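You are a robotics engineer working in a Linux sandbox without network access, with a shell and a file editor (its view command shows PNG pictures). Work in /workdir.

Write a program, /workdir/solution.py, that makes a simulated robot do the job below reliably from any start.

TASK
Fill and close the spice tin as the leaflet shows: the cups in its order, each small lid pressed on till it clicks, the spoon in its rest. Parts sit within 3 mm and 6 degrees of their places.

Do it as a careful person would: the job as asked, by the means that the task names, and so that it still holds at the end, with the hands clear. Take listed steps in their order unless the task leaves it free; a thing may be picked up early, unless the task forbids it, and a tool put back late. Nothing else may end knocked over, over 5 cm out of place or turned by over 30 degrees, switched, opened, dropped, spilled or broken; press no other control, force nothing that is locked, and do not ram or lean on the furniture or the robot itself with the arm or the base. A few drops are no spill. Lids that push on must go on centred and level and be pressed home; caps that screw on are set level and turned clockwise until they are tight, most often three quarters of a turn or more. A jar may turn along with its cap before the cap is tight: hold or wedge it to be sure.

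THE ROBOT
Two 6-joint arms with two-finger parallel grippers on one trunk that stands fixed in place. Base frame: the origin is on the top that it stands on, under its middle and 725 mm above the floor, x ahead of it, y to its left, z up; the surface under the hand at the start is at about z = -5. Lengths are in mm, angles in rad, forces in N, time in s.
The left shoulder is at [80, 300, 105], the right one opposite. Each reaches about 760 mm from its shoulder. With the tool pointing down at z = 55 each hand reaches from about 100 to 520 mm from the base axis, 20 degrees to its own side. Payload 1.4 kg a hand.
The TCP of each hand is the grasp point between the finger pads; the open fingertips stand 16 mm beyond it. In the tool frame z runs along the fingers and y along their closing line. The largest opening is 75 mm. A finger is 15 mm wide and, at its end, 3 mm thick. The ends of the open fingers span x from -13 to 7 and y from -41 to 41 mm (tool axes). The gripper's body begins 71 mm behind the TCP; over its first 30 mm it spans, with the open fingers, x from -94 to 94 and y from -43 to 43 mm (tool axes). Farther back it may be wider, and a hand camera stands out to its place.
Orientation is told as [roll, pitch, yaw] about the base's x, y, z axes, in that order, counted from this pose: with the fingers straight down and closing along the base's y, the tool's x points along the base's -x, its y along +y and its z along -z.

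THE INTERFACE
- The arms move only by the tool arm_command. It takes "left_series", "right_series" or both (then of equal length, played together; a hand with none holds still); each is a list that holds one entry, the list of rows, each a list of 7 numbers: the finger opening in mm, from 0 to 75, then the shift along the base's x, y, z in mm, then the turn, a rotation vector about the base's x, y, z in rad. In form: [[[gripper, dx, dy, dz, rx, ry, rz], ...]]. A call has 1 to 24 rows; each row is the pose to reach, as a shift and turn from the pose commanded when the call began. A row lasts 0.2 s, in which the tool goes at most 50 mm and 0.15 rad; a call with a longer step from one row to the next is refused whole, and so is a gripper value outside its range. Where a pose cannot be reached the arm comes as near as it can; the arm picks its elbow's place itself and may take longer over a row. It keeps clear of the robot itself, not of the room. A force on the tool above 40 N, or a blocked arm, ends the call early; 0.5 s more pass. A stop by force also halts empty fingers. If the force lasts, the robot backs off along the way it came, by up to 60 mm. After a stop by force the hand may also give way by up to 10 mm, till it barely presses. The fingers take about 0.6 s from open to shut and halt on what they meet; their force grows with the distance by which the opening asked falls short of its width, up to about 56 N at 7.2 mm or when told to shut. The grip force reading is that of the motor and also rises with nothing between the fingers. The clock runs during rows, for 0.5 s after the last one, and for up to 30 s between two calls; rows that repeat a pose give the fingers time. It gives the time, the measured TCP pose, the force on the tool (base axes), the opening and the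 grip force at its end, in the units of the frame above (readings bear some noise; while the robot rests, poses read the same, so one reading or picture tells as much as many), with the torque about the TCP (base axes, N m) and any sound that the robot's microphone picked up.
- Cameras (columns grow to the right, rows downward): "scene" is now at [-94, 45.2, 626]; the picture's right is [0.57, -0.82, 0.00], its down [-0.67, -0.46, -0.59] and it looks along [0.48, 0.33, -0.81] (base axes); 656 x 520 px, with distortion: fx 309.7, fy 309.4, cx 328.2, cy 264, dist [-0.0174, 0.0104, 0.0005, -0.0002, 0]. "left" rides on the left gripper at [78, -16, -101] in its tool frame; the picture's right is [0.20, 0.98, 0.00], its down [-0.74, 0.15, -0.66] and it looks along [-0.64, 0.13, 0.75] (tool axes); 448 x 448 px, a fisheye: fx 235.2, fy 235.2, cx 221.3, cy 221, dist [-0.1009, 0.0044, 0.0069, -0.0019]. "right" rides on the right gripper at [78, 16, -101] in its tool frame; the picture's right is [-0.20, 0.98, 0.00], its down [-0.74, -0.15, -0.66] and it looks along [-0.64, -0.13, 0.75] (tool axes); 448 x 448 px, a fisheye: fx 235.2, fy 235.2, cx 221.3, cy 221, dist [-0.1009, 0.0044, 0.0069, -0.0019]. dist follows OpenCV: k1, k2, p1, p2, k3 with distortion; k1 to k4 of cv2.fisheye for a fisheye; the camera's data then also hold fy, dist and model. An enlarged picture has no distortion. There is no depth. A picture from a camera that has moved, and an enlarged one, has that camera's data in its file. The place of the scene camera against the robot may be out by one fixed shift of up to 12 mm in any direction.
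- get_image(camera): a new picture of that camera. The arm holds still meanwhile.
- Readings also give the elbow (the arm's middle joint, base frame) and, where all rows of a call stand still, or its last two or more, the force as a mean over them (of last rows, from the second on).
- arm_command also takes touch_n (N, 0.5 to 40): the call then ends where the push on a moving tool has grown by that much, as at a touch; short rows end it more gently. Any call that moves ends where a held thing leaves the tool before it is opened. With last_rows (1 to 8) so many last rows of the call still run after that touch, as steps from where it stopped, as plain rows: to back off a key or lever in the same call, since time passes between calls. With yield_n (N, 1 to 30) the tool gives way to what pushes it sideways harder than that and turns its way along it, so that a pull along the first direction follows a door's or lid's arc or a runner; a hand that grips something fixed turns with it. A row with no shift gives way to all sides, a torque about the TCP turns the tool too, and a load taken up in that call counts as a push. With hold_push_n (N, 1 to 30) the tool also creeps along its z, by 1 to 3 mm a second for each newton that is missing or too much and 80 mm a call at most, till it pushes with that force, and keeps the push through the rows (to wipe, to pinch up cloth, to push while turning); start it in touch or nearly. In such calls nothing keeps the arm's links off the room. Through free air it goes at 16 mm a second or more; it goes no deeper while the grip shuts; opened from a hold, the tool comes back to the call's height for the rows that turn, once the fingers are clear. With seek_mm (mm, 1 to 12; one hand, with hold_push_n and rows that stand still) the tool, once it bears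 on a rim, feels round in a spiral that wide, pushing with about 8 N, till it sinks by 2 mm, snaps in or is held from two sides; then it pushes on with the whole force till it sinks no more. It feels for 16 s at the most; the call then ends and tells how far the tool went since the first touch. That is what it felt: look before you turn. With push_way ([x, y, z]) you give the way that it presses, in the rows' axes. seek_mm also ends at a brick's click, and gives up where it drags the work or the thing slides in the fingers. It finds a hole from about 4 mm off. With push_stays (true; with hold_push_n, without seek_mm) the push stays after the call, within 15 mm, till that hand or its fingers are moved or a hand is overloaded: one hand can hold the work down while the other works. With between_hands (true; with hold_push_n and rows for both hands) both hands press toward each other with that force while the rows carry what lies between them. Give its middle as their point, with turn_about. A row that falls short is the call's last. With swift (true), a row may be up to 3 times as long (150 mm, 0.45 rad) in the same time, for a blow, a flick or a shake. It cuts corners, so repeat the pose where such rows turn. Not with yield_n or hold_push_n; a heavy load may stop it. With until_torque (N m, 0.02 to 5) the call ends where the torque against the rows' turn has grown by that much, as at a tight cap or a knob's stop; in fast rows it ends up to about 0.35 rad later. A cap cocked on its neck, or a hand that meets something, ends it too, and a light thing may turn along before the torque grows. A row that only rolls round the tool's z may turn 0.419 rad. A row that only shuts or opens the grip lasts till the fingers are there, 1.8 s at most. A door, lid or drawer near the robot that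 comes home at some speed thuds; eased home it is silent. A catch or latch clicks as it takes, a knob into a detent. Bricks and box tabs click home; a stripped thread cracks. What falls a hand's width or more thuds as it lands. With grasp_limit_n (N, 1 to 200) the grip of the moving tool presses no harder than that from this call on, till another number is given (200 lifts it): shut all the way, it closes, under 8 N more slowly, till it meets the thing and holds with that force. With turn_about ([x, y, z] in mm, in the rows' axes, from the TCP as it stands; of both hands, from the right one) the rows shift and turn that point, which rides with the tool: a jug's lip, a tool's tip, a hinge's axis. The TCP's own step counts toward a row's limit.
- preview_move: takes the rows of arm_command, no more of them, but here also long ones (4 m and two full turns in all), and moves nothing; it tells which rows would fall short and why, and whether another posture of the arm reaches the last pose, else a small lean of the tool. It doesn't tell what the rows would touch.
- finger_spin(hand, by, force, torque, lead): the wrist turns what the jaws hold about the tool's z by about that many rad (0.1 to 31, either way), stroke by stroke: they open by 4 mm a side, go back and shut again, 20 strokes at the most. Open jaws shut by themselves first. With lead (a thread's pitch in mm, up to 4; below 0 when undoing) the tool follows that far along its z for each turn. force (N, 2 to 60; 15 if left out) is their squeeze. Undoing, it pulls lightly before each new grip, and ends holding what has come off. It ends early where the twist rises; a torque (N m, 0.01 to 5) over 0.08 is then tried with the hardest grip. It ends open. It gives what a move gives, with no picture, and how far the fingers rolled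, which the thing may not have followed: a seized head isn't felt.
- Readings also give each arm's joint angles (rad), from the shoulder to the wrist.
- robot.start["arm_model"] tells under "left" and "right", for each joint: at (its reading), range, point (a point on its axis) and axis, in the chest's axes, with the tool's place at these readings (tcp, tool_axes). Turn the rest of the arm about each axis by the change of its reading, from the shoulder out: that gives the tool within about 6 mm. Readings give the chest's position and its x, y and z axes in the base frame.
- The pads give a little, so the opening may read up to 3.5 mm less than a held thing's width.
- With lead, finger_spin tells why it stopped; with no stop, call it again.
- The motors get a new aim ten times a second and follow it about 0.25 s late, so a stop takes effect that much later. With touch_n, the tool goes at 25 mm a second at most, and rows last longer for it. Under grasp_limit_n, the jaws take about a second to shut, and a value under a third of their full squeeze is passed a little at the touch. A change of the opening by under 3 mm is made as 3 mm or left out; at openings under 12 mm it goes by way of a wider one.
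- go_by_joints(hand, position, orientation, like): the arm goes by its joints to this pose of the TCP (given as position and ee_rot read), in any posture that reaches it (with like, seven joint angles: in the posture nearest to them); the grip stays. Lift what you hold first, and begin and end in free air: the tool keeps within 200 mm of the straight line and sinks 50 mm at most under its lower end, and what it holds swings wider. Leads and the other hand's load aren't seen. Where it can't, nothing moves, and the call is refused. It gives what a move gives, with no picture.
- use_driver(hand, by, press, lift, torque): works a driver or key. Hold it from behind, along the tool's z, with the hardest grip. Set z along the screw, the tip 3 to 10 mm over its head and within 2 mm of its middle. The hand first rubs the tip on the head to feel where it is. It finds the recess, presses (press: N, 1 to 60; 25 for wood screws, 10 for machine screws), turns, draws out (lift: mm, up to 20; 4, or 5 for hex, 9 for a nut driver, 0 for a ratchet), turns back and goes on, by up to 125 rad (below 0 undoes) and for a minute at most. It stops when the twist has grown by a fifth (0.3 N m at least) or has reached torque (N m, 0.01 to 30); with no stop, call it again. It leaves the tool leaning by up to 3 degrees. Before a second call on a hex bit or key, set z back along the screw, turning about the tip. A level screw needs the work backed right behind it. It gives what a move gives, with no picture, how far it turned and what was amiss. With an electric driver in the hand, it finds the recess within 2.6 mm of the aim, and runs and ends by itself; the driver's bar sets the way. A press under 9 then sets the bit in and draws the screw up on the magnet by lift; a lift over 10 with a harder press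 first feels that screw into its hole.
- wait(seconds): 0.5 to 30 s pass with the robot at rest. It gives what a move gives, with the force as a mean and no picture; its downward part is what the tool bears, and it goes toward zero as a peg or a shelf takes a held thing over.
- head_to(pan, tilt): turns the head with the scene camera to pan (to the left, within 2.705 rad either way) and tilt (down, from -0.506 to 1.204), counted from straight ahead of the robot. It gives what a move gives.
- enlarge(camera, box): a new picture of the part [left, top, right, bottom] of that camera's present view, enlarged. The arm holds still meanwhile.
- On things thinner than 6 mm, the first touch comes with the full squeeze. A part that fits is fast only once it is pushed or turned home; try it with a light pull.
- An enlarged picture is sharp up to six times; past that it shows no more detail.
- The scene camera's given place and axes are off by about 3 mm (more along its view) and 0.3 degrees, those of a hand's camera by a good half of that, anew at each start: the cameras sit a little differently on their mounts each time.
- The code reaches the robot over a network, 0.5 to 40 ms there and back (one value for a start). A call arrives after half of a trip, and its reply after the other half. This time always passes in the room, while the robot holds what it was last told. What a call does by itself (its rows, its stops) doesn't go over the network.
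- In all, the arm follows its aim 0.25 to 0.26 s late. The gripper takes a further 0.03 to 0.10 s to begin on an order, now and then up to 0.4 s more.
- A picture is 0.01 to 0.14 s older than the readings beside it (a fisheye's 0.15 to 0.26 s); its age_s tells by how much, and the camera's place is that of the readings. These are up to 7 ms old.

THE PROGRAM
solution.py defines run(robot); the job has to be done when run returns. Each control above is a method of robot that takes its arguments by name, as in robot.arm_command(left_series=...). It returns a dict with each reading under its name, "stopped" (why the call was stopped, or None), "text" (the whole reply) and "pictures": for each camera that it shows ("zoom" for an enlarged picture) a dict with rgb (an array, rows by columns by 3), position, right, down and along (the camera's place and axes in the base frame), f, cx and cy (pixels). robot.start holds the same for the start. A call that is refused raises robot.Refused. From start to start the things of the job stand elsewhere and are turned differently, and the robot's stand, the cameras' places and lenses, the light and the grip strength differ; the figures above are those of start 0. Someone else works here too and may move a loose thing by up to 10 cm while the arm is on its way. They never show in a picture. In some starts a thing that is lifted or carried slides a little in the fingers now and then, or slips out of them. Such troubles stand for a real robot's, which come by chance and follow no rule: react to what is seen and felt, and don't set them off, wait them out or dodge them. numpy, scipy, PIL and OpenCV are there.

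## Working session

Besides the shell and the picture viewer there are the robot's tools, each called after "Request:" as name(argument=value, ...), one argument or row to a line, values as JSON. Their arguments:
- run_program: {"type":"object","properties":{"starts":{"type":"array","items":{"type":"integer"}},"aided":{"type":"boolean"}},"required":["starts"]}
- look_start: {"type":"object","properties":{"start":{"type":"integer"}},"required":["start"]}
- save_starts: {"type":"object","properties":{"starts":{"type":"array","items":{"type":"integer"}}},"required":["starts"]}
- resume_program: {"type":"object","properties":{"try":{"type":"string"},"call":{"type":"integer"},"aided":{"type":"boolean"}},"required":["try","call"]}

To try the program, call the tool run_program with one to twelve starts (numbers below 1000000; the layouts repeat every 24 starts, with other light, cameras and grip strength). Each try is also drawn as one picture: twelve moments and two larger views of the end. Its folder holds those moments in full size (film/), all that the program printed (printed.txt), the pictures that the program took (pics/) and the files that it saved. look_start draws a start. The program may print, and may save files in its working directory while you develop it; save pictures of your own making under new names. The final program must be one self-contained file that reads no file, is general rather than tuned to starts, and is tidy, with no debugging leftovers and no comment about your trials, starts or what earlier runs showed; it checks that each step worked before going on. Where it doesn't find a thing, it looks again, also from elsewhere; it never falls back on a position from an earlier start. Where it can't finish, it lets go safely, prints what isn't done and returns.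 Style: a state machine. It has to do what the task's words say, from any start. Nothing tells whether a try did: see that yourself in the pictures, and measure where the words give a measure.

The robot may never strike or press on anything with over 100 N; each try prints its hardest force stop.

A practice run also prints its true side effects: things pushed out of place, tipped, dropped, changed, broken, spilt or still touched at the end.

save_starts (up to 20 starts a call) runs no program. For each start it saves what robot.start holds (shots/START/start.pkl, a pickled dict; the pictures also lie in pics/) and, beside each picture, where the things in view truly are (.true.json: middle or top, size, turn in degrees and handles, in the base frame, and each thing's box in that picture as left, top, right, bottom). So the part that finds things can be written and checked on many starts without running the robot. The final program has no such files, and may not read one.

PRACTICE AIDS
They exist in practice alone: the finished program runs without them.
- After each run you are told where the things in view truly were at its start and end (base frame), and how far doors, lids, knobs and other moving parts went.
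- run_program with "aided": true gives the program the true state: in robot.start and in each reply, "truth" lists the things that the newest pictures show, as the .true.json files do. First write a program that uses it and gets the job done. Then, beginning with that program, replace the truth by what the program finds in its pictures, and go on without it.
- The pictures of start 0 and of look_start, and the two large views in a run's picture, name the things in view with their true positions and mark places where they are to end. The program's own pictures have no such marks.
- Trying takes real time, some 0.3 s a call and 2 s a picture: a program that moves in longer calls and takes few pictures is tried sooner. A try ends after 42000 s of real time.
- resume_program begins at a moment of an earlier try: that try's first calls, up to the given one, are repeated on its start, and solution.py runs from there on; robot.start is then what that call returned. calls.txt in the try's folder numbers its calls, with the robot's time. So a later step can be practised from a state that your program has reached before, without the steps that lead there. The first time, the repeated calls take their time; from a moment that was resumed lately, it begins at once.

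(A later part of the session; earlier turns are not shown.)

```bash
cd /workdir; cat src/a_geometry.py src/c_plan.py
```

```text
"""Fills and closes the spice tin as its leaflet shows.

The head camera finds the parts. One Kalman filter then keeps their poses, the errors of the arm
and the seats of both cameras, and is corrected by fitting the parts' edges to every picture.
A state machine takes each part, aligns it by sight, sets or presses it home and checks it.

Lengths are in mm and angles in rad. The work frame is the base frame with z = 0 on the mat.
The hand frame has its origin at the TCP, x away from the camera and z towards the wrist.
"""
import re
from contextlib import suppress
from dataclasses import dataclass, field
from enum import Enum, auto
from itertools import product

import cv2
import numpy as np
from scipy.optimize import linear_sum_assignment
from scipy.spatial import ConvexHull

# ---------------------------------------------------------------- rigid motions

UP = np.array([0.0, 0.0, 1.0])
DEG = np.pi / 180


def shift(x=0.0, y=0.0, z=0.0):
    pose = np.eye(4)
    pose[:3, 3] = x, y, z
    return pose


def turn(x=0.0, y=0.0, z=0.0):
    """The turn by this rotation vector."""
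    pose = np.eye(4)
    pose[:3, :3] = cv2.Rodrigues(np.array([x, y, z], float))[0]
    return pose


def motion(six):
    return shift(*six[:3]) @ turn(*six[3:])


def inverse(pose):
    back = np.eye(4)
    back[:3, :3] = pose[:3, :3].T
    back[:3, 3] = -pose[:3, 3] @ pose[:3, :3]
    return back


def carry(pose, points):
    return np.asarray(points, float) @ pose[:3, :3].T + pose[:3, 3]


def difference(target, source):
    """The shift and the rotation vector, in the outer axes, that lead from source to target."""
    spin = cv2.Rodrigues(target[:3, :3] @ source[:3, :3].T)[0].ravel()
    return np.r_[target[:3, 3] - source[:3, 3], spin]


def displaced(pose, six):
    """The pose shifted, and turned about its own origin, in the outer axes."""
    moved = turn(*six[3:]) @ pose
    moved[:3, 3] = pose[:3, 3] + six[:3]
    return moved


def heading(pose):
    return np.arctan2(-pose[0, 1], pose[1, 1])


def slant(pose):
    return np.arccos(np.clip(pose[2, 2], -1, 1))


def wrapped(angle, period=2 * np.pi):
    return (angle + period / 2) % period - period / 2


def unit(vectors):
    return vectors / (np.linalg.norm(vectors, axis=-1, keepdims=True) + 1e-12)


def circle(radius, z, count):
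    angles = np.arange(count) * 2 * np.pi / count
    return np.c_[radius * np.cos(angles), radius * np.sin(angles), np.full(count, float(z))]


# ---------------------------------------------------------------- the left arm and its hand

SHOULDER = np.array([60.0, 300.0, 105.0])
SHOULDER_OFFSET, UPPER_ARM, WRIST_DROP = 20.0, 264.0, 74.04
FOREARM, FOREARM_BEND = np.hypot(245, 60), np.arctan2(60, 245)
WRIST = np.array([44.0, 0.0, 166.3])
JOINT_RANGE = np.array([[-2.583, 3.019], [-1.536, 2.059], [0.6, 3.054],
                        [-1.536, 1.536], [0.035, 3.107], [-2.059, 2.059]])
CAMERA_SEAT = motion([-78.42, -15.28, 100.8, 1.6353, 2.0068, 0.751])
WIDE_OPEN = 75.0
TIP = -16.0


def links(q):
    """The frames of the shoulder, the elbow, the wrist's pitch joint and the hand."""
    shoulder = shift(*SHOULDER) @ turn(z=-q[0]) @ shift(x=SHOULDER_OFFSET) @ turn(y=q[1])
    elbow = shoulder @ shift(z=UPPER_ARM) @ turn(y=q[2] - FOREARM_BEND)
    pitch = elbow @ shift(z=FOREARM) @ turn(y=q[3] + FOREARM_BEND - np.pi)
    hand = pitch @ shift(z=-WRIST_DROP) @ turn(x=q[4] - np.pi / 2) @ turn(z=q[5]) @ shift(*-WRIST)
    return shoulder, elbow, pitch, hand


def joints_for(hand):
    """The joint angles for one or many poses of the hand; too far away, the elbow is straight."""
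    x, y, z = (hand[..., :3, :3] @ WRIST + hand[..., :3, 3] - SHOULDER).T
    bearing = np.arctan2(y, x)
    ahead, left, up = np.moveaxis(hand[..., :3, :3], (-2, -1), (0, 1))
    across = left * np.cos(bearing) - ahead * np.sin(bearing)
    pitch = np.arctan2(ahead[2] * np.cos(bearing) + left[2] * np.sin(bearing), up[2])
    out = np.hypot(x, y) - SHOULDER_OFFSET + WRIST_DROP * np.sin(pitch)
    high = z + WRIST_DROP * np.cos(pitch)
    cosine = (out ** 2 + high ** 2 - UPPER_ARM ** 2 - FOREARM ** 2) / (2 * UPPER_ARM * FOREARM)
    bend = np.arccos(np.clip(cosine, -1, 1))
    rise = np.arctan2(out, high) - np.arctan2(np.sin(bend), UPPER_ARM / FOREARM + np.cos(bend))
    elbow = bend + FOREARM_BEND
    return np.array([-bearing, rise, elbow, pitch + np.pi - rise - elbow,
                     np.arccos(np.clip(across[2], -1, 1)), np.arctan2(across[0], across[1])]).T


def finger_span(z):
    """The near and the far edge of a finger at this height of the hand frame."""
    return -5.2 - 0.08 * (z - TIP), 6.4 + 0.83 * (z - TIP)


def finger_points(opening, side, heights, across=2):
    """Points on the inner and the outer face of a finger at these heights of the hand frame."""
    points = []
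    for z in heights:
        thickness = np.interp(z, [TIP, 0, 12, 25, 50, 70], [2.7, 4.3, 6.3, 11.5, 27, 27])
        for x in np.linspace(*finger_span(z), across):
            points += [(x, side * opening / 2, z), (x, side * (opening / 2 + thickness), z)]
    return np.array(points)


def corners(xs, ys, zs):
    return np.array(list(product(xs, ys, zs)), float)


HAND_BODY = corners((-8, 43, 94), (-45, 0, 45), (71, 101))
HAND_CAMERA = carry(CAMERA_SEAT, corners((-14, 14), (-14, 14), (-26, 2)))


# ---------------------------------------------------------------- the parts

@dataclass
class Edge:
    """A curve on a part. A rounded one shows only where it is the part's outline."""
    points: np.ndarray
    steps: np.ndarray
    outward: np.ndarray
    rounding: np.ndarray
    weight: np.ndarray

    def seen_from(self, eye):
        """Where the points appear from there, and which of them are edges at all."""
        side = unit(np.cross(self.steps, eye - self.points))
        facing = (side * self.outward).sum(1)
        return (self.points + (self.rounding * np.sign(facing))[:, None] * side,
                (self.rounding == 0) | (np.abs(facing) > 0.7))


def edge(points, steps, outward, rounding, weight):
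    ones = np.ones(len(points))
    return Edge(points, steps * ones[:, None], unit(outward * ones[:, None]),
                rounding * ones, weight * ones)


def ring(radius, z, weight=1.0, rounding=0.0, at=(0, 0, 0), facing=1):
    points = circle(radius, 0, max(20, int(np.pi * radius)))
    steps = (np.roll(points, -1, 0) - np.roll(points, 1, 0)) / 2
    return edge(points + at + z * UP, steps, unit(points) + facing * UP, rounding, weight)


def line(start, end, weight=1.0, rounding=0.0, outward=UP):
    span = np.subtract(end, start)
    count = max(3, int(np.linalg.norm(span) / 1.5))
    points = start + np.outer(np.arange(count) + 0.5, span / count)
    return edge(points, span / count, np.array(outward, float), rounding, weight)


def joined(edges):
    return Edge(*(np.concatenate(column) for column in zip(*(vars(e).values() for e in edges))))


@dataclass(eq=False)
class Shape:
    """A kind of part, with its origin under the middle of its key circle."""
    radius: float
    height: float
    key: tuple             # radius and height of the circle by which it is found
    edges: Edge
    tubes: list            # its solid: x, inner radius, outer radius, bottom, top
    period: float = 0.0    # the turn after which it looks the same; 0 if it is round
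    marks: Edge = None     # the edges that tell its spin
    sure_match: float = 0.62


CUP_HEIGHT, FILL_HEIGHT, TIN_HEIGHT, TIN_FLOOR, TIN_INSIDE = 34.0, 24.0, 64.0, 4.0, 91.0
SMALL_PLUG, BIG_PLUG, BIG_LID_TOP = 5.0, 6.0, 11.0
STUD_CIRCLE, CUP_CIRCLE, LEAFLET_X = 34.64, 60.0, 215.0
REST_X, REST_TOP, SPOON_MIDDLE = -52.0, 15.0, -29.0


def stud_edges():
    return [ring(4.6, TIN_FLOOR + 1, 0.6, at=at) for at in circle(STUD_CIRCLE, 0, 6)]


def rest_edges():
    edges = []
    for end, (wide, long) in product((-1, 1), ((14.9, 44.3), (17.2, 46.6))):
        path = [(REST_X + x, end * y, REST_TOP)
                for x, y in ((-wide, 18), (-wide, long), (wide, long), (wide, 18))]
        edges += [line(a, b, 0.7) for a, b in zip(path, path[1:])]
    return edges


def handle_edges():
    edges = []
    for rise in (-1, 1):
        z = 5.6 + 3.8 * rise
        edges += [line((-67, 3.5 * side, z), (-14, 3.5 * side, z), 1.0, 2.0, (0, side, rise))
                  for side in (-1, 1)]
        edges.append(line((-68, -3, z), (-68, 3, z), 2.0, 2.0, (-1, 0, rise)))
    return edges


TIN = Shape(94, TIN_HEIGHT, (92.5, TIN_HEIGHT),
            joined([ring(94, 62.8, 0.7), ring(92.8, TIN_HEIGHT), ring(TIN_INSIDE, TIN_HEIGHT),
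                    ring(TIN_INSIDE, TIN_FLOOR, 0.3), *stud_edges()]),
            [(0, TIN_INSIDE, 93.2, 0, TIN_HEIGHT)], 60 * DEG, joined(stud_edges()))
CUP = Shape(29, CUP_HEIGHT, (28, CUP_HEIGHT),
            joined([ring(29, CUP_HEIGHT), ring(26.8, CUP_HEIGHT), ring(29, 30, 0.7),
                    ring(26.8, FILL_HEIGHT, 0.3), ring(29, 5, 0.5)]),
            [(0, 26.8, 29, FILL_HEIGHT, CUP_HEIGHT), (0, 0, 29, 0, FILL_HEIGHT)])
SMALL_LID = Shape(28.6, 21, (28.6, 8),
                  joined([ring(28.6, 8), ring(21.9, 8), ring(4.8, 19.2, 1.0, 2.0),
                          ring(4.7, 8.8, 0.5, 2.0, facing=-1)]),
                  [(0, 0, 28.6, SMALL_PLUG, 8), (0, 0, 6.4, 8, 20)], sure_match=0.78)
BIG_LID = Shape(95, 33, (94.5, 9.5),
                joined([ring(95, 8.5), ring(93.3, BIG_LID_TOP, 0.7), ring(11.8, 31, 1.5, 2.0),
                        *rest_edges()]),
                [(0, 0, 94, BIG_PLUG, 10), (0, 0, 13, 17, 32)], 2 * np.pi, joined(rest_edges()))
SPOON = Shape(12, 11, (11, 11),
              joined([ring(12, 11), ring(10, 11, 0.5), *handle_edges()]),
              [(0, 0, 9, 0, 10)] + [(x, 0, 4.5, 1, 10) for x in range(-64, -10, 8)],
              2 * np.pi, joined(handle_edges()), sure_match=0.7)


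SHAPES = TIN, CUP, SMALL_LID, BIG_LID, SPOON
# ---------------------------------------------------------------- choosing a grip

@dataclass
class Grip:
    """The hand's poses in the part's frame before and after closing, and its opening before."""
    cost: float
    reach: np.ndarray
    hold: np.ndarray
    opening: float = WIDE_OPEN


@dataclass
class Handling:
    """How a kind of part is held and put in its place."""
    width: float               # where it is gripped
    squeeze: float
    openings: tuple            # for coming down on it: the usual one, and the one for tight places
    stages: tuple              # the heights over its seat at which it is aligned
    grips: list
    overtravel: float = 1.2    # how far under its seat the soft arm is sent to set it down
    slides: tuple = (0,)       # how far it may slide down by itself where the fingers can't follow


def grip_pose(lean, x, z):
    """The hand with this lean, and the end of its fingers at x, reaching down to z."""
    return shift(x, 0, z + 5 * abs(np.sin(lean))) @ turn(y=-lean) @ shift(-0.6, 0, -TIP)


def cup_grips():
    """Grips on the cup's outside; the longer the line of contact, the better."""
    wall = np.outer(np.arange(12, CUP_HEIGHT, 0.25), UP)
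    grips = []
    for lean, x, depth in product(range(0, 45, 4), range(-6, 7), (10, 12, 15, 20)):
        pose = grip_pose(lean * DEG, x, CUP_HEIGHT - depth)
        across, _, high = carry(inverse(pose), wall).T
        near, far = finger_span(high)
        inside = np.clip(np.minimum(across - near, far - across) / 2 - 0.5, 0, 1) * (high > TIP)
        contact = 0.25 * inside.sum()
        if contact > 5:
            grips.append(Grip(25 / contact + (lean / 50) ** 2, pose, pose))
    return grips


def small_lid_grips():
    grips = []
    for lean in range(0, 41, 4):
        pose = grip_pose(lean * DEG, 0.05 * lean - 1, 9.5)
        grips.append(Grip(((lean - 8) / 20) ** 2, pose, pose))
    return grips


def big_lid_grips():
    grips = []
    for lean, spin in product(range(0, 41, 5), range(0, 360, 10)):
        pose = turn(z=spin * DEG) @ grip_pose(lean * DEG, 0, 15)
        grips.append(Grip(((lean - 15) / 20) ** 2, pose, pose))
    return grips


def spoon_grips():
    """Far away, the fingers close askew on the handle, which turns the spoon square to them."""
    grips = []
    for lean, skew, x, way in product(range(0, 46, 5), range(-50, 51, 10), (-32, -44, -56),
                                      (0, 180)):
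        reach, hold = (shift(x) @ turn(z=spin * DEG) @ grip_pose(lean * DEG, 0, 2)
                       for spin in (way + skew, way))
        cost = ((lean - 12) / 25) ** 2 + (skew / 15) ** 2 + ((x + 32) / 20) ** 2
        grips.append(Grip(cost, reach, hold))
    return grips


HANDLING = {
    CUP: Handling(58, 22, (WIDE_OPEN, 62), (38, 12), cup_grips(), slides=(0, 4, 7, 10, 13)),
    SMALL_LID: Handling(14, 45, (40, 24), (9,), small_lid_grips()),
    BIG_LID: Handling(28, 50, (60, 40), (18, 10), big_lid_grips(), overtravel=5),
    SPOON: Handling(11, 22, (60, 19), (8,), spoon_grips()),
}
HOVER, LOW_LIFT, CLEAR_AIR = 36.0, 48.0, 14.0
SPINS = np.array([turn(z=spin * DEG) for spin in range(0, 360, 5)])
FINGER_HEIGHTS = -16, -13, -10, -7, -4, 0, 4, 8, 12, 16, 20, 25, 30
STOPOVERS = (-50, 190), (-50, -190), (80, 180)
OWN_COLUMNS = (SHOULDER[:2], 80.0), ((0, 0), 60.0)


def joint_margin(joints):
    return np.minimum(joints - JOINT_RANGE[:, 0], JOINT_RANGE[:, 1] - joints).min(-1)


def carry_many(poses, points):
    return points @ poses[..., :3, :3].swapaxes(-1, -2) + poses[..., None, :3, 3]


def own_clearance(scene, hands):
    """How far the hand stays from the arm's foot and from the head's pole."""
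    hands = inverse(scene.foot(scene.arm_errors)) @ hands
    points = carry_many(hands, np.vstack([HAND_BODY, HAND_CAMERA]))[..., :2]
    return np.min([np.linalg.norm(points - middle, axis=-1).min(-1) - radius
                   for middle, radius in OWN_COLUMNS], axis=0)


class Site:
    """The surroundings of a pose of a part, on which the hand comes straight down."""

    def __init__(self, scene, part, pose, rise=LOW_LIFT):
        self.scene, self.part, self.pose, self.rise = scene, part, pose, rise
        self.handling = HANDLING[part.shape]
        self.spins = SPINS[:1] if part.shape.period else SPINS
        self.to_tin = inverse(scene.pose(scene.parts[0]))
        self.tubes = []
        for other in scene.known_parts():
            where = scene.pose(other)
            if other is not part and np.linalg.norm((where - pose)[:2, 3]) < 260:
                self.tubes += [(carry(where, (x, 0, top)), inner or -np.inf, outer)
                               for x, inner, outer, _, top in other.shape.tubes]

    def clearance(self, points):
        """The least gap between each set of points and the parts around."""
        gap = np.full(len(points), 99.0)
        span = np.linalg.norm(points[..., :2] - self.pose[:2, 3], axis=-1).max()
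        for top, inner, outer in self.tubes:
            low = points[:, points[..., 2].min(0) < top[2] + 12] - top
            if low.size and np.linalg.norm(top[:2] - self.pose[:2, 3]) < span + outer + 12:
                radius = np.hypot(low[..., 0], low[..., 1])
                beside = np.maximum(inner - radius, radius - outer)
                gap = np.minimum(gap, np.maximum(beside, low[..., 2]).min(1))
        return gap

    def blindness(self, hands):
        """How much of the place under the fingers the tin's wall hides from the camera."""
        cameras = carry(self.to_tin, (hands @ CAMERA_SEAT)[:, :3, 3])
        tips = carry(self.to_tin, (hands @ shift(z=TIP))[:, :3, 3])
        return np.mean([behind_tube(tips + z * UP, cameras, TIN.tubes[0])
                        for z in range(-30, 10, 5)], axis=0)

    def costs(self, poses, opening, height=0.0):
        """The cost of the hand that high over these poses in the part's frame, by pose and spin."""
        hands = (shift(z=height) @ self.pose @ self.spins @ np.array(poses)[:, None])
        hands = hands.reshape(-1, 4, 4)
        margin = np.minimum(*(joint_margin(self.scene.read_joints(shift(z=rise) @ hands))
                              for rise in (0, self.rise - height)))
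        own = own_clearance(self.scene, hands)
        possible = (margin > 0.02) & (own > 0)
        costs = np.full(len(hands), np.inf)
        if possible.any():
            hands, margin, own = hands[possible], margin[possible], own[possible]
            fingers = np.vstack([finger_points(opening, side, FINGER_HEIGHTS, 5)
                                 for side in (-1, 1)])
            camera = carry_many(hands, HAND_CAMERA)
            gap = np.min([self.clearance(carry_many(hands, fingers)), self.clearance(camera) - 6,
                          camera[..., 2].min(1) - 6], axis=0)
            costs[possible] = (((0.16 - margin).clip(0) / 0.08) ** 2 + ((15 - own).clip(0) / 8) ** 2
                               + (joints_for(hands)[:, 5] / 2.5) ** 2 + 2 * self.blindness(hands)
                               + np.where(gap > -1, 20 * np.exp(-gap / 1.5), np.inf))
        return costs.reshape(len(poses), -1)

    def taking(self, reaches):
        """The cost of taking the part from here, by opening, pose and spin."""
        return np.array([self.costs(reaches, opening) + extra
                         for extra, opening in enumerate(self.handling.openings)])

    def placing(self, holds):
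        """The cost of setting the part down here, by slide, pose and spin."""
        return np.array([self.costs(holds, self.handling.openings[1], slide) + (slide / 6) ** 2
                         for slide in self.handling.slides])


def plan_grip(source, target):
    """The best grip for taking a part from one site to another, or None."""
    grips = sorted(source.handling.grips, key=lambda grip: grip.cost)
    best, bound, count = None, np.inf, 1500 // len(source.spins)
    for batch in (grips[first:first + count] for first in range(0, len(grips), count)):
        placing = target.placing([grip.hold for grip in batch]).min((0, 2))
        costs = (source.taking([grip.reach for grip in batch])
                 + (placing + [grip.cost for grip in batch])[:, None])
        if costs.min() < bound:
            opening, index, spin = np.unravel_index(costs.argmin(), costs.shape)
            grip, spin, bound = batch[index], source.spins[spin], costs.min()
            best = Grip(bound, spin @ grip.reach, spin @ grip.hold,
                        source.handling.openings[opening])
    return best


def plan_route(source, target):
    """The grip for a part, and a stopover on the mat if it should be taken anew from there."""
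    scene, part = source.scene, source.part
    best = plan_grip(source, target), None
    bound = best[0].cost - 6 if best[0] else np.inf
    if bound > 0 and (part.shape.period or bound == np.inf):
        spots = [scene.pose(scene.parts[0]) @ shift(*spot) for spot in STOPOVERS]
        free = [spot for spot in spots
                if Site(scene, part, spot).clearance(carry(spot, circle(45, 0, 24))[None]) > 0]
        for spot, spin in product(free[:2], SPINS[::4] if part.shape.period else SPINS[:1]):
            stopover = Site(scene, part, spot @ spin)
            first, second = plan_grip(source, stopover), plan_grip(stopover, target)
            if first and second and second.cost + first.cost / 4 < bound:
                best, bound = (first, stopover), second.cost + first.cost / 4
    return best
```

```bash
cd /workdir; cat src/b_sight.py
```

```text
# ---------------------------------------------------------------- pictures

class Picture:
    """An enlarged, undistorted picture and its edges."""
    BINS = 12

    def __init__(self, data, camera):
        self.camera = camera
        self.rgb = np.ascontiguousarray(data["rgb"])
        self.f = data["f"]
        self.centre = np.array([data["cx"], data["cy"]]) - 0.5
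        self.size = np.array(self.rgb.shape[1::-1])
        lab = cv2.cvtColor(self.rgb.astype(np.float32) / 255, cv2.COLOR_RGB2Lab)
        self.lab = cv2.GaussianBlur(lab, (0, 0), 0.7)
        self.gx, self.gy = cv2.Scharr(self.lab, -1, 1, 0) / 32, cv2.Scharr(self.lab, -1, 0, 1) / 32
        along = (self.gx ** 2 - self.gy ** 2).sum(2)
        skew = 2 * (self.gx * self.gy).sum(2)
        angle, strength = np.arctan2(skew, along) / 2, 100 * np.sqrt(np.hypot(along, skew))
        edges = cv2.Canny((strength * np.cos(angle)).astype(np.int16),
                          (strength * np.sin(angle)).astype(np.int16), 130, 260, L2gradient=True)
        rows, columns = np.nonzero(edges)
        self.distances = np.empty((self.BINS, *edges.shape), np.float32)
        for index in range(self.BINS):
            alike = np.abs(np.sin(angle[rows, columns] - index * np.pi / self.BINS)) < 0.3
            blank = np.ones(edges.shape, np.uint8)
            blank[rows[alike], columns[alike]] = 0
            self.distances[index] = cv2.distanceTransform(blank, cv2.DIST_L2, 3)

    def pixels(self, points):
        """The pixels of points that are given in the camera's frame."""
        return self.centre + self.f * points[..., :2] / np.maximum(points[..., 2:], 1e-3)

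    def holds(self, pixels):
        return ((pixels > 3) & (pixels < self.size - 4)).all(-1)

    def colours(self, pixels):
        columns, rows = np.rint(pixels).clip(0, self.size - 1).astype(int).T
        return self.lab[rows, columns]

    def miss(self, pixels, normals, cap):
        """How far each pixel is from an edge with that normal, as a share of cap."""
        bins = np.rint(np.arctan2(normals[..., 1], normals[..., 0]) / np.pi * self.BINS)
        columns = np.rint(pixels[..., 0].clip(0, self.size[0] - 1)).astype(np.int32)
        rows = np.rint(pixels[..., 1].clip(0, self.size[1] - 1)).astype(np.int32)
        return np.minimum(self.distances[bins.astype(np.int32) % self.BINS, rows, columns] / cap, 1)

    def nearest_edge(self, pixels, normals, reach):
        """The offset along each normal to the nearest edge across it, and that edge's strength."""
        offsets = np.arange(-np.ceil(reach) - 1, np.ceil(reach) + 1.1, 0.5)
        spots = (pixels[:, None] + offsets[:, None] * normals[:, None]).astype(np.float32)
        gx, gy = (cv2.remap(g, spots, None, cv2.INTER_CUBIC) for g in (self.gx, self.gy))
        nx, ny = normals[:, None, :1], normals[:, None, 1:]
        across = np.linalg.norm(gx * nx + gy * ny, axis=2)
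        along = np.linalg.norm(gy * nx - gx * ny, axis=2)[:, 2:-2]
        before, here, after = across[:, :-4], across[:, 2:-2], across[:, 4:]
        peak = (here >= across[:, 1:-3]) & (here > across[:, 3:-1]) & (here > 1.2)
        peak &= (here > np.maximum(before, after)) & (along < here / 2)
        nudge = (before - after) / np.minimum(before - 2 * here + after, -1e-6) / 2
        found = np.where(peak, offsets[2:-2] + nudge.clip(-0.5, 0.5), 99.0)
        nearest = np.arange(len(pixels)), np.abs(found).argmin(1)
        return found[nearest], here[nearest]


def behind_tube(points, eye, tube, slack=0.25):
    """Tells for each point whether the upright tube stands between it and the eye."""
    x, inner, outer, bottom, top = tube
    start, way = points[:, :2] - (x, 0), eye - points
    rise = np.where(np.abs(way[:, 2]) < 1e-6, 1e-6, way[:, 2])
    ends = (np.array([[bottom + slack], [top - slack]]) - points[:, 2]) / rise
    first, last = ends.min(0).clip(0, 1), ends.max(0).clip(0, 1)
    closest = (-(start * way[:, :2]).sum(1) / ((way[:, :2] ** 2).sum(1) + 1e-9)).clip(first, last)
    radii = [np.hypot(*(start + t[:, None] * way[:, :2]).T) for t in (closest, first, last)]
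    return (last > first) & (radii[0] < outer - slack) & (np.maximum(*radii[1:]) > inner + slack)


def behind_hull(points, eye, planes, slack=0.8):
    """Tells for each point whether the convex body stands between it and the eye."""
    outside = points @ planes[:, :3].T + planes[:, 3] - slack
    rate = (eye - points) @ planes[:, :3].T + 1e-12
    crossing = -outside / rate
    enter = np.where(rate < 0, crossing, 0).max(1).clip(0, None)
    return enter < np.where(rate > 0, crossing, 1).min(1)


def arm_hulls(joints, hand, opening):
    """Convex bodies that cover the fingers, the hand and the arm, each as a list of planes."""
    bodies = [carry(hand, finger_points(opening, side, heights))
              for side in (-1, 1) for heights in ((TIP, 12), (12, 50, 70))]
    bracket = np.vstack([HAND_CAMERA, corners((20, 30), (-14, 14), (120, 145))])
    bodies += [carry(hand, HAND_BODY), carry(hand, corners((10, 78), (-34, 34), (100, 200)))]
    shoulder, elbow, pitch, _ = links(joints)
    bodies += [carry(shoulder, corners((-28, 28), (-30, 30), (-60, UPPER_ARM + 30))),
               carry(elbow, corners((-25, 35), (-45, 45), (-35, 70))),
               carry(elbow, np.vstack([corners((-85, -20), (-45, 45), (0, 60)),
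                                       corners((-30, 30), (-34, 34), (FOREARM + 30,))])),
               carry(pitch, corners((-35, 70), (-35, 35), (-105, 30))), carry(hand, bracket)]
    return [ConvexHull(body).equations for body in bodies]


# ---------------------------------------------------------------- the model of the scene

@dataclass(eq=False)
class Frame:
    """A pose that the filter keeps, relative to its parent."""
    name: str
    slot: slice
    shape: Shape = None
    parent: "Frame" = None
    local: np.ndarray = field(default_factory=lambda: np.eye(4))
    known: bool = False    # it has been found, and not been missed since
    unsure: bool = False   # it may have moved by more than the width of a rim
    last_heading: float = 0.0
    colours: dict = field(default_factory=dict)    # what each camera saw

    def rides_on(self, other):
        return self is other or (self.parent is not None and self.parent.rides_on(other))

    def located(self):
        return self.known and (self.parent is None or self.parent.located())


@dataclass
class Trace:
    """The points of a part's edges that a picture should show, in the part's frame."""
    points: np.ndarray
    steps: np.ndarray
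    weight: np.ndarray
    in_view: float


@dataclass
class Fit:
    """A correction of the filter, and the share of each part's edges that it explains."""
    change: np.ndarray
    covariance: np.ndarray
    match: dict


def spread(flat, high, tilt, spin):
    return np.array([flat, flat, high, tilt * DEG, tilt * DEG, spin * DEG])


class Scene:
    """An error-state Kalman filter over the arm's errors and a tree of frames."""
    ARM_SPREAD = np.r_[[0.02] * 3, [0.045] * 3, 10, 10, 8, 0.015, 0.03, 0.01, 0.012, 0.01, 0.01]
    PLAY = spread(0.8, 0.45, 0.25, 0.25)
    ASTRAY = spread(4, 3, 5, 4)
    GOOD_MATCH, FULL_VIEW = 0.55, 0.75

    def __init__(self):
        self.arm_errors = np.zeros(len(self.ARM_SPREAD))
        self.covariance = np.diag(self.ARM_SPREAD ** 2)
        self.frames, self.parts = [], []
        self.joints, self.opening = None, WIDE_OPEN
        self.random = np.random.default_rng(0)
        self.hand = self.add("hand", self.PLAY)
        self.hand.known = True
        self.hand_camera = self.add("left", spread(1.7, 2, 0.2, 0.2), self.hand, CAMERA_SEAT)
        self.head_camera = self.add("scene", spread(6, 7, 0.35, 0.35))

    def add(self, name, sigma, parent=None, local=np.eye(4)):
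        start = len(self.covariance)
        frame = Frame(name, slice(start, start + 6), parent=parent, local=local)
        self.covariance = np.pad(self.covariance, (0, 6))
        self.covariance[frame.slot, frame.slot] = np.diag(sigma ** 2)
        self.frames.append(frame)
        return frame

    def add_part(self, name, shape):
        part = self.add(name, self.ASTRAY)
        part.shape = shape
        self.parts.append(part)
        return part

    def known_parts(self):
        return [part for part in self.parts if part.located()]

    # The arm's errors: joint offsets, sag, and the pose of its foot.

    @staticmethod
    def joint_errors(errors, q):
        upper, fore = np.sin(q[..., 1:2]), np.sin(q[..., 1:2] + q[..., 2:3] - FOREARM_BEND) - 1
        return (errors[:6] + upper * [0, errors[12], 0, 0, 0, 0]
                + fore * [0, errors[13], errors[14], 0, 0, 0])

    @staticmethod
    def foot(errors):
        return shift(*SHOULDER) @ motion(errors[6:12]) @ shift(*-SHOULDER)

    def true_hand(self, joints, change=0.0):
        errors = self.arm_errors + change
        return self.foot(errors) @ links(joints + self.joint_errors(errors, joints))[-1]

    def read_joints(self, hand):
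        """What the joints read when the hand truly has this pose."""
        true = joints_for(inverse(self.foot(self.arm_errors)) @ hand @ inverse(self.hand.local))
        return true - self.joint_errors(self.arm_errors, true - self.arm_errors[:6])

    # Poses and their uncertainty.

    def pose(self, frame, change=None):
        if frame is None:
            return np.eye(4)
        local = frame.local if change is None else frame.local @ motion(change[frame.slot])
        if frame is self.hand:
            errors = 0.0 if change is None else change[:len(self.arm_errors)]
            return self.true_hand(self.joints, errors) @ local
        return self.pose(frame.parent, change) @ local

    def twists(self, frame):
        """How the frame moves, as a twist in the work frame, with each number of the state."""
        if frame is None:
            return np.zeros((6, len(self.covariance)))
        twists, pose = self.twists(frame.parent), self.pose(frame)
        axes = pose[:3, :3]
        twists[:, frame.slot] = np.block([[axes, np.cross(pose[:3, 3], axes.T).T],
                                          [0 * axes, axes]])
        if frame is self.hand:
            back = inverse(self.true_hand(self.joints))
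            for index, step in enumerate(np.eye(len(self.arm_errors)) * 1e-6):
                rate = (self.true_hand(self.joints, step) @ back - np.eye(4)) * 1e6
                twists[:, index] = *rate[:3, 3], rate[2, 1], rate[0, 2], rate[1, 0]
        return twists

    def fade(self, frame, keep, sigma):
        """Keeps that share of what is known about the frame and adds new uncertainty."""
        self.covariance[frame.slot] *= keep
        self.covariance[:, frame.slot] *= keep
        self.covariance[frame.slot, frame.slot] += np.diag(sigma ** 2)

    def loosen(self, part, sigma):
        self.fade(part, 1.0, sigma)
        part.unsure |= bool(sigma[0] > 1)

    def put(self, part, pose, sigma, parent=None):
        part.parent, part.local = parent, inverse(self.pose(parent)) @ pose
        self.fade(part, 0.0, sigma)
        part.unsure = True

    def hand_moved(self, joints, opening):
        """Takes new readings; the farther the arm went, the less is known of its play."""
        travel = 1.0 if self.joints is None else np.abs(joints - self.joints).max()
        keep = 0.85 * np.exp(-travel / 0.4)
        self.hand.local = motion(keep * difference(self.hand.local, np.eye(4)))
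        self.fade(self.hand, keep, self.PLAY * np.sqrt(1 - keep ** 2))
        self.joints, self.opening = joints, opening

    def accept(self, fit):
        self.arm_errors = self.arm_errors + fit.change[:len(self.arm_errors)]
        for frame in self.frames:
            frame.local = frame.local @ motion(fit.change[frame.slot])
        self.covariance = (fit.covariance + fit.covariance.T) / 2
        for part in fit.match:
            part.known, part.unsure, part.last_heading = True, False, heading(self.pose(part))

    # Fitting edges.

    def hidden(self, points, eye, parts, change=None, by_arm=True):
        hidden = np.zeros(len(points), bool)
        middle = points.mean(0)
        way, size = unit(middle - eye), np.linalg.norm(points - middle, axis=1).max()
        for part in parts:
            pose = self.pose(part, change)
            if np.linalg.norm(np.cross(pose[:3, 3] - eye, way)) < size + part.shape.radius + 64:
                back = inverse(pose)
                for tube in part.shape.tubes:
                    hidden |= behind_tube(carry(back, points), carry(back, eye), tube)
        for planes in self.hulls if by_arm else ():
            if (planes[:, :3] @ eye + planes[:, 3]).max() > 8:
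                hidden |= behind_hull(points, eye, planes)
        return hidden

    def trace(self, picture, part, change=None):
        edges, pose = part.shape.edges, self.pose(part, change)
        camera = self.pose(picture.camera, change)
        eye = camera[:3, 3]
        points, shows = edges.seen_from(carry(inverse(pose), eye))
        shows &= ~self.hidden(carry(pose, points), eye, [part], change, by_arm=False)
        whole = edges.weight[shows].sum()
        to_camera = inverse(camera) @ pose
        pixels = picture.pixels(carry(to_camera, points))
        shows &= picture.holds(pixels)
        if shows.any():
            others = [other for other in self.known_parts() if other is not part]
            shows[shows] = ~self.hidden(carry(pose, points[shows]), eye, others, change)
        length = np.linalg.norm(picture.pixels(carry(to_camera, points + edges.steps)) - pixels,
                                axis=1)
        weight = edges.weight * np.minimum(length / 6, 1)
        return Trace(points[shows], edges.steps[shows], weight[shows],
                     edges.weight[shows].sum() / max(whole, 1))

    def projection(self, picture, part, trace, change):
        """The trace's pixels and normals, and how the pixels move with a twist of the part."""
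        pose, camera = self.pose(part, change), self.pose(picture.camera, change)
        to_camera = inverse(camera) @ pose
        seen = carry(to_camera, trace.points)
        pixels = picture.pixels(seen)
        ahead = unit(picture.pixels(carry(to_camera, trace.points + 0.05 * trace.steps)) - pixels)
        slope = (pixels - picture.centre)[:, :, None] * camera[:3, 2]
        pull = (picture.f * camera[:3, :2].T - slope) / np.maximum(seen[:, 2], 1)[:, None, None]
        flow = np.concatenate([pull, np.cross(carry(pose, trace.points)[:, None], pull)], axis=2)
        return pixels, ahead[:, ::-1] * (1, -1), flow

    def rough_change(self, picture, traces, twists):
        """Searches the six ways in which the picture is least certain for the best overlay."""
        views = [(*self.projection(picture, part, trace, None), trace.weight, twists[part])
                 for part, trace in traces.items()]
        pixels, normals, weight = (np.concatenate([view[i] for view in views]) for i in (0, 1, 3))
        flow = np.concatenate([view[2] @ view[4] for view in views])
        count = min(len(weight), 220)
        some = np.searchsorted(np.cumsum(weight), (np.arange(count) + 0.5) / count * weight.sum())
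        pixels, normals, root = pixels[some], normals[some], np.linalg.cholesky(self.covariance)
        across = np.einsum("ij,ijk->ik", normals, flow[some]) @ root
        basis = root @ np.linalg.eigh(across.T @ across)[1][:, -6:]
        moves = (flow[some] @ basis).reshape(-1, 6).T.astype(np.float32)
        doubt = np.linalg.norm(across) / np.sqrt(count)
        crowd = int(np.clip(100 * doubt, 300, 1500))
        tries = np.vstack([np.zeros(6), 1.2 * self.random.normal(size=(2 * crowd, 6))])
        for cap in np.geomspace(np.clip(doubt, 3, 12), 2, 11):
            moved = pixels + (tries.astype(np.float32) @ moves).reshape(len(tries), -1, 2)
            cost = picture.miss(moved, normals, cap).mean(1) + 0.002 * (tries ** 2).sum(1)
            best = tries[np.argsort(cost)[:max(25, crowd // 25)]]
            jitter = self.random.normal(size=(crowd, len(best))) @ (best - best.mean(0))
            tries = np.vstack([best, best[self.random.integers(len(best), size=crowd)]
                               + 0.65 * jitter / np.sqrt(len(best))])
        return basis @ best[0]

    def fit(self, picture, parts, start=None):
        """Fits the parts' edges to the picture, leaving the filter as it is."""
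        def traces_at(change):
            traces = {part: self.trace(picture, part, change) for part in parts}
            return {part: trace for part, trace in traces.items() if len(trace.points) > 8}

        camera = self.twists(picture.camera)
        twists = {part: self.twists(part) - camera for part in parts}
        prior = np.linalg.inv(self.covariance)
        match, change = dict.fromkeys(parts, 0.0), start
        if change is None:
            traces = traces_at(None)
            change = self.rough_change(picture, traces, twists) if traces else np.zeros(len(prior))
        traces = traces_at(change)
        for reach in (5, 4, 3, 2.4, 2, 2):
            information, pull = prior.copy(), -prior @ change
            for part, trace in traces.items():
                pixels, normals, flow = self.projection(picture, part, trace, change)
                offset, strength = picture.nearest_edge(pixels, normals, reach)
                weight = trace.weight * np.clip(1 - (offset / reach) ** 2, 0, 1) ** 2
                weight *= 0.5 * np.minimum(strength / 4, 1)
                rows = np.einsum("ij,ijk->ik", normals, flow)
                information += twists[part].T @ (rows.T @ (rows * weight[:, None])) @ twists[part]
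                pull += twists[part].T @ (rows.T @ (weight * offset))
                scale = np.linalg.norm(rows[:, :3], axis=1)
                near = np.abs(offset) < np.clip(0.3 * scale, 1.2, 2)
                burnt_out = ~near & (picture.colours(pixels)[:, 0] > 97)
                match[part] = np.average(near, weights=trace.weight * (1 - 0.7 * burnt_out))
            change = change + np.linalg.solve(information, pull)
        return Fit(change, np.linalg.inv(information), match)

    def picture(self, data, camera):
        """Takes in a new picture, with the pose that the robot gives for its camera."""
        given = shift(*data["position"])
        left, _, right = np.linalg.svd(np.c_[data["right"], data["down"], data["along"]])
        given[:3, :3] = left @ right
        if camera is self.hand_camera:
            self.joints = joints_for(given @ inverse(CAMERA_SEAT))
        elif not camera.known:
            camera.local, camera.known = given, True
        self.hulls = arm_hulls(self.joints, self.pose(self.hand), self.opening)
        return Picture(data, camera)

    def observe(self, picture):
        """Corrects the filter by a picture; gives the match of the parts that it shows,
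        and how much should have been in view of those that it lacks."""
        traces = {part: self.trace(picture, part) for part in self.known_parts()}
        expected = [part for part, trace in traces.items()
                    if trace.in_view > 0.15 and trace.weight.sum() > 12]
        steady = [part for part in expected if not part.unsure and part.parent is not self.hand]
        seen = {}
        if steady:
            fit = self.fit(picture, steady)
            good = [part for part in steady if fit.match[part] > self.GOOD_MATCH + 0.1]
            if good:
                fit = fit if good == steady else self.fit(picture, good, fit.change)
                self.accept(fit)
                seen.update(fit.match)
        lacking = {}
        for part in sorted(expected, key=lambda part: -traces[part].weight.sum()):
            plain = traces[part].in_view > 0.4 or traces[part].weight.sum() > 80
            if part not in seen:
                seen.update(self.fit_alone(picture, part, plain))
            if part not in seen and plain:
                lacking[part] = traces[part].in_view
            if part in seen and part.parent is None and traces[part].in_view > self.FULL_VIEW:
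                self.study(picture, part)
        return seen, lacking

    def study(self, picture, part):
        """Uses a full view of a loose part for its colour, or for a check of its spin."""
        if part.shape is CUP:
            self.note_colour(picture, part)
        if part.shape.marks and not any(other.parent is part for other in self.parts):
            spin = self.best_spin(picture, part, by=0.2)
            if spin:
                self.put(part, part.local @ turn(z=spin), spread(1, 0.2, 0.1, 3))
                self.fit_alone(picture, part)

    def fit_alone(self, picture, part, around=False):
        """Fits one part where it is expected or, if that fails, somewhere around there."""
        fit = self.fit(picture, [part])
        if around and fit.match[part] < self.GOOD_MATCH + 0.15:
            before = self.covariance.copy()
            self.fade(part, 1.0, self.ASTRAY)
            wider = self.fit(picture, [part])
            self.covariance = before
            if wider.match[part] > fit.match[part] + 0.12:
                fit = wider
        if fit.match[part] < self.GOOD_MATCH:
            return {}
        self.accept(fit)
        return fit.match

    # Finding parts anywhere in a picture.

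    def circles(self, picture, shape, floor):
        """Places on the level floor where the picture shows the shape's key circle, best first."""
        camera = self.pose(picture.camera)
        radius, height = shape.key
        grid = np.dstack(np.meshgrid(*(np.arange(0, size, 2.0) for size in picture.size)))
        rays = np.dstack([(grid - picture.centre) / picture.f, np.ones(grid.shape[:2])])
        depth = (floor + height - camera[2, 3]) / np.minimum(rays @ camera[2, :3], -0.15)
        centres = (rays * depth[..., None]).astype(np.float32)
        rim = (circle(radius, 0, 24) @ camera[:3, :3]).astype(np.float32)
        cap = np.clip(0.07 * picture.f * radius / np.abs(depth), 2.5, 8)
        cost = np.ones(depth.shape, np.float32)
        for rows in np.array_split(np.arange(len(cost)), 12):
            pixels = picture.pixels(centres[rows, :, None] + rim)
            normals = (np.roll(pixels, 1, 2) - np.roll(pixels, -1, 2))[..., ::-1] * (1, -1)
            miss = picture.miss(pixels, normals, cap[rows, :, None])
            cost[rows] = np.where(picture.holds(pixels), miss, 0.8).mean(2)
        least = (cost == cv2.erode(cost, np.ones((7, 7)))) & (cost < 0.62)
        least &= (depth > 0) & (picture.f > 0.85 * depth)
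        best = np.argsort(cost[least])[:60]
        return carry(camera, centres[least][best]) - height * UP

    def best_spin(self, picture, part, change=None, by=0.0):
        """The turn about the part's axis that fits its marks best, if it is better by so much."""
        marks, half = part.shape.marks, part.shape.period / 2
        to_camera = inverse(self.pose(picture.camera, change)) @ self.pose(part, change)

        def cost(spin):
            pose = to_camera @ turn(z=spin)
            points, shows = marks.seen_from(inverse(pose)[:3, 3])
            pixels = picture.pixels(carry(pose, points))
            ahead = picture.pixels(carry(pose, points + marks.steps)) - pixels
            miss = picture.miss(pixels, ahead[:, ::-1] * (1, -1), 4.0)
            return np.where(picture.holds(pixels), miss, 0.9)[shows].mean()

        spin = min(np.arange(-half, half, 1.5 * DEG), key=cost)
        return spin if cost(spin) < cost(0) - by else 0.0

    def note_colour(self, picture, cup):
        """Notes the Lab colour of the cup's spice and of its paint, which is alike."""
        camera, pose = self.pose(picture.camera), self.pose(cup)
        rings = (10, FILL_HEIGHT), (20, FILL_HEIGHT), (29.5, 10), (29.5, 17), (29.5, 24)
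        points = carry(pose, np.vstack([circle(radius, z, 30) for radius, z in rings]))
        pixels = picture.pixels(carry(inverse(camera), points))
        shows = picture.holds(pixels) & ~self.hidden(points, camera[:3, 3], self.known_parts())
        if shows.sum() > 40 or not cup.colours:
            colour = np.median(picture.colours(pixels[shows] if shows.any() else pixels), axis=0)
            cup.colours.setdefault(picture.camera.name, []).append(colour)

    def colour(self, cup):
        """The cup's colour as the hand's camera sees it, or would see it."""
        def seen(part, camera):
            return np.median(part.colours[camera.name], axis=0)

        if self.hand_camera.name in cup.colours:
            return seen(cup, self.hand_camera)
        casts = [seen(part, self.hand_camera) - seen(part, self.head_camera)
                 for part in self.parts if len(part.colours) == 2]
        return seen(cup, self.head_camera) + sum(casts) / max(len(casts), 1)

    def taken(self, spot, shape):
        """Tells whether a known part, or the leaflet behind the tin, stands at that spot."""
        for part in self.known_parts():
            x, y, z = carry(inverse(self.pose(part)), spot)
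            if part.shape is TIN and x > LEAFLET_X:
                return True
            sizes = sorted([shape.radius, part.shape.radius])
            within = TIN in (shape, part.shape) and np.hypot(x, y) < sizes[1] - sizes[0] + 3
            level = 8 - shape.height < z < part.shape.height - 8
            if np.hypot(x, y) < sum(sizes) - 8 and level and not within:
                return True
        return False

    def try_at(self, picture, part, spot, sigma):
        """Puts the part at the spot and gives its fit there, if that leaves no doubt."""
        self.put(part, shift(*spot) @ turn(z=part.last_heading), sigma)
        if self.trace(picture, part).in_view < 0.4:
            return None
        if part.shape.marks:
            centred = None if part.shape is SPOON else self.fit(picture, [part]).change
            part.local = part.local @ turn(z=self.best_spin(picture, part, centred))
        trust = min(self.trace(picture, part).in_view / 0.7, 1)
        if trust < 0.7:
            return None
        fit = self.fit(picture, [part])
        return fit if trust * fit.match[part] > part.shape.sure_match else None

    def search(self, picture, floors, sigma):
        """Looks all over the picture for the parts that are not known, on floors of any height."""
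        def missing(shape):
            return [part for part in self.parts if part.shape is shape and not part.known]

        finds = []
        for shape, floor in product(filter(missing, SHAPES), floors):
            count = 4 + sum(part.shape is shape for part in self.parts)
            spots = [spot for spot in self.circles(picture, shape, floor)
                     if not self.taken(spot, shape)]
            for spot in spots[:count]:
                fit = self.try_at(picture, missing(shape)[0], spot, sigma)
                if fit:
                    finds.append((min(fit.match.values()), shape, spot))
        for _, shape, spot in sorted(finds, key=lambda find: -find[0]):
            if missing(shape) and not self.taken(spot, shape):
                part = missing(shape)[0]
                fit = self.try_at(picture, part, spot, sigma)
                if fit:
                    self.fade(part, 1.0, spread(30, 0, 0, 10 if shape.period else 0))
                    self.accept(self.fit(picture, [part], fit.change))
                    if shape is CUP:
                        part.colours = {}
                        self.note_colour(picture, part)
```

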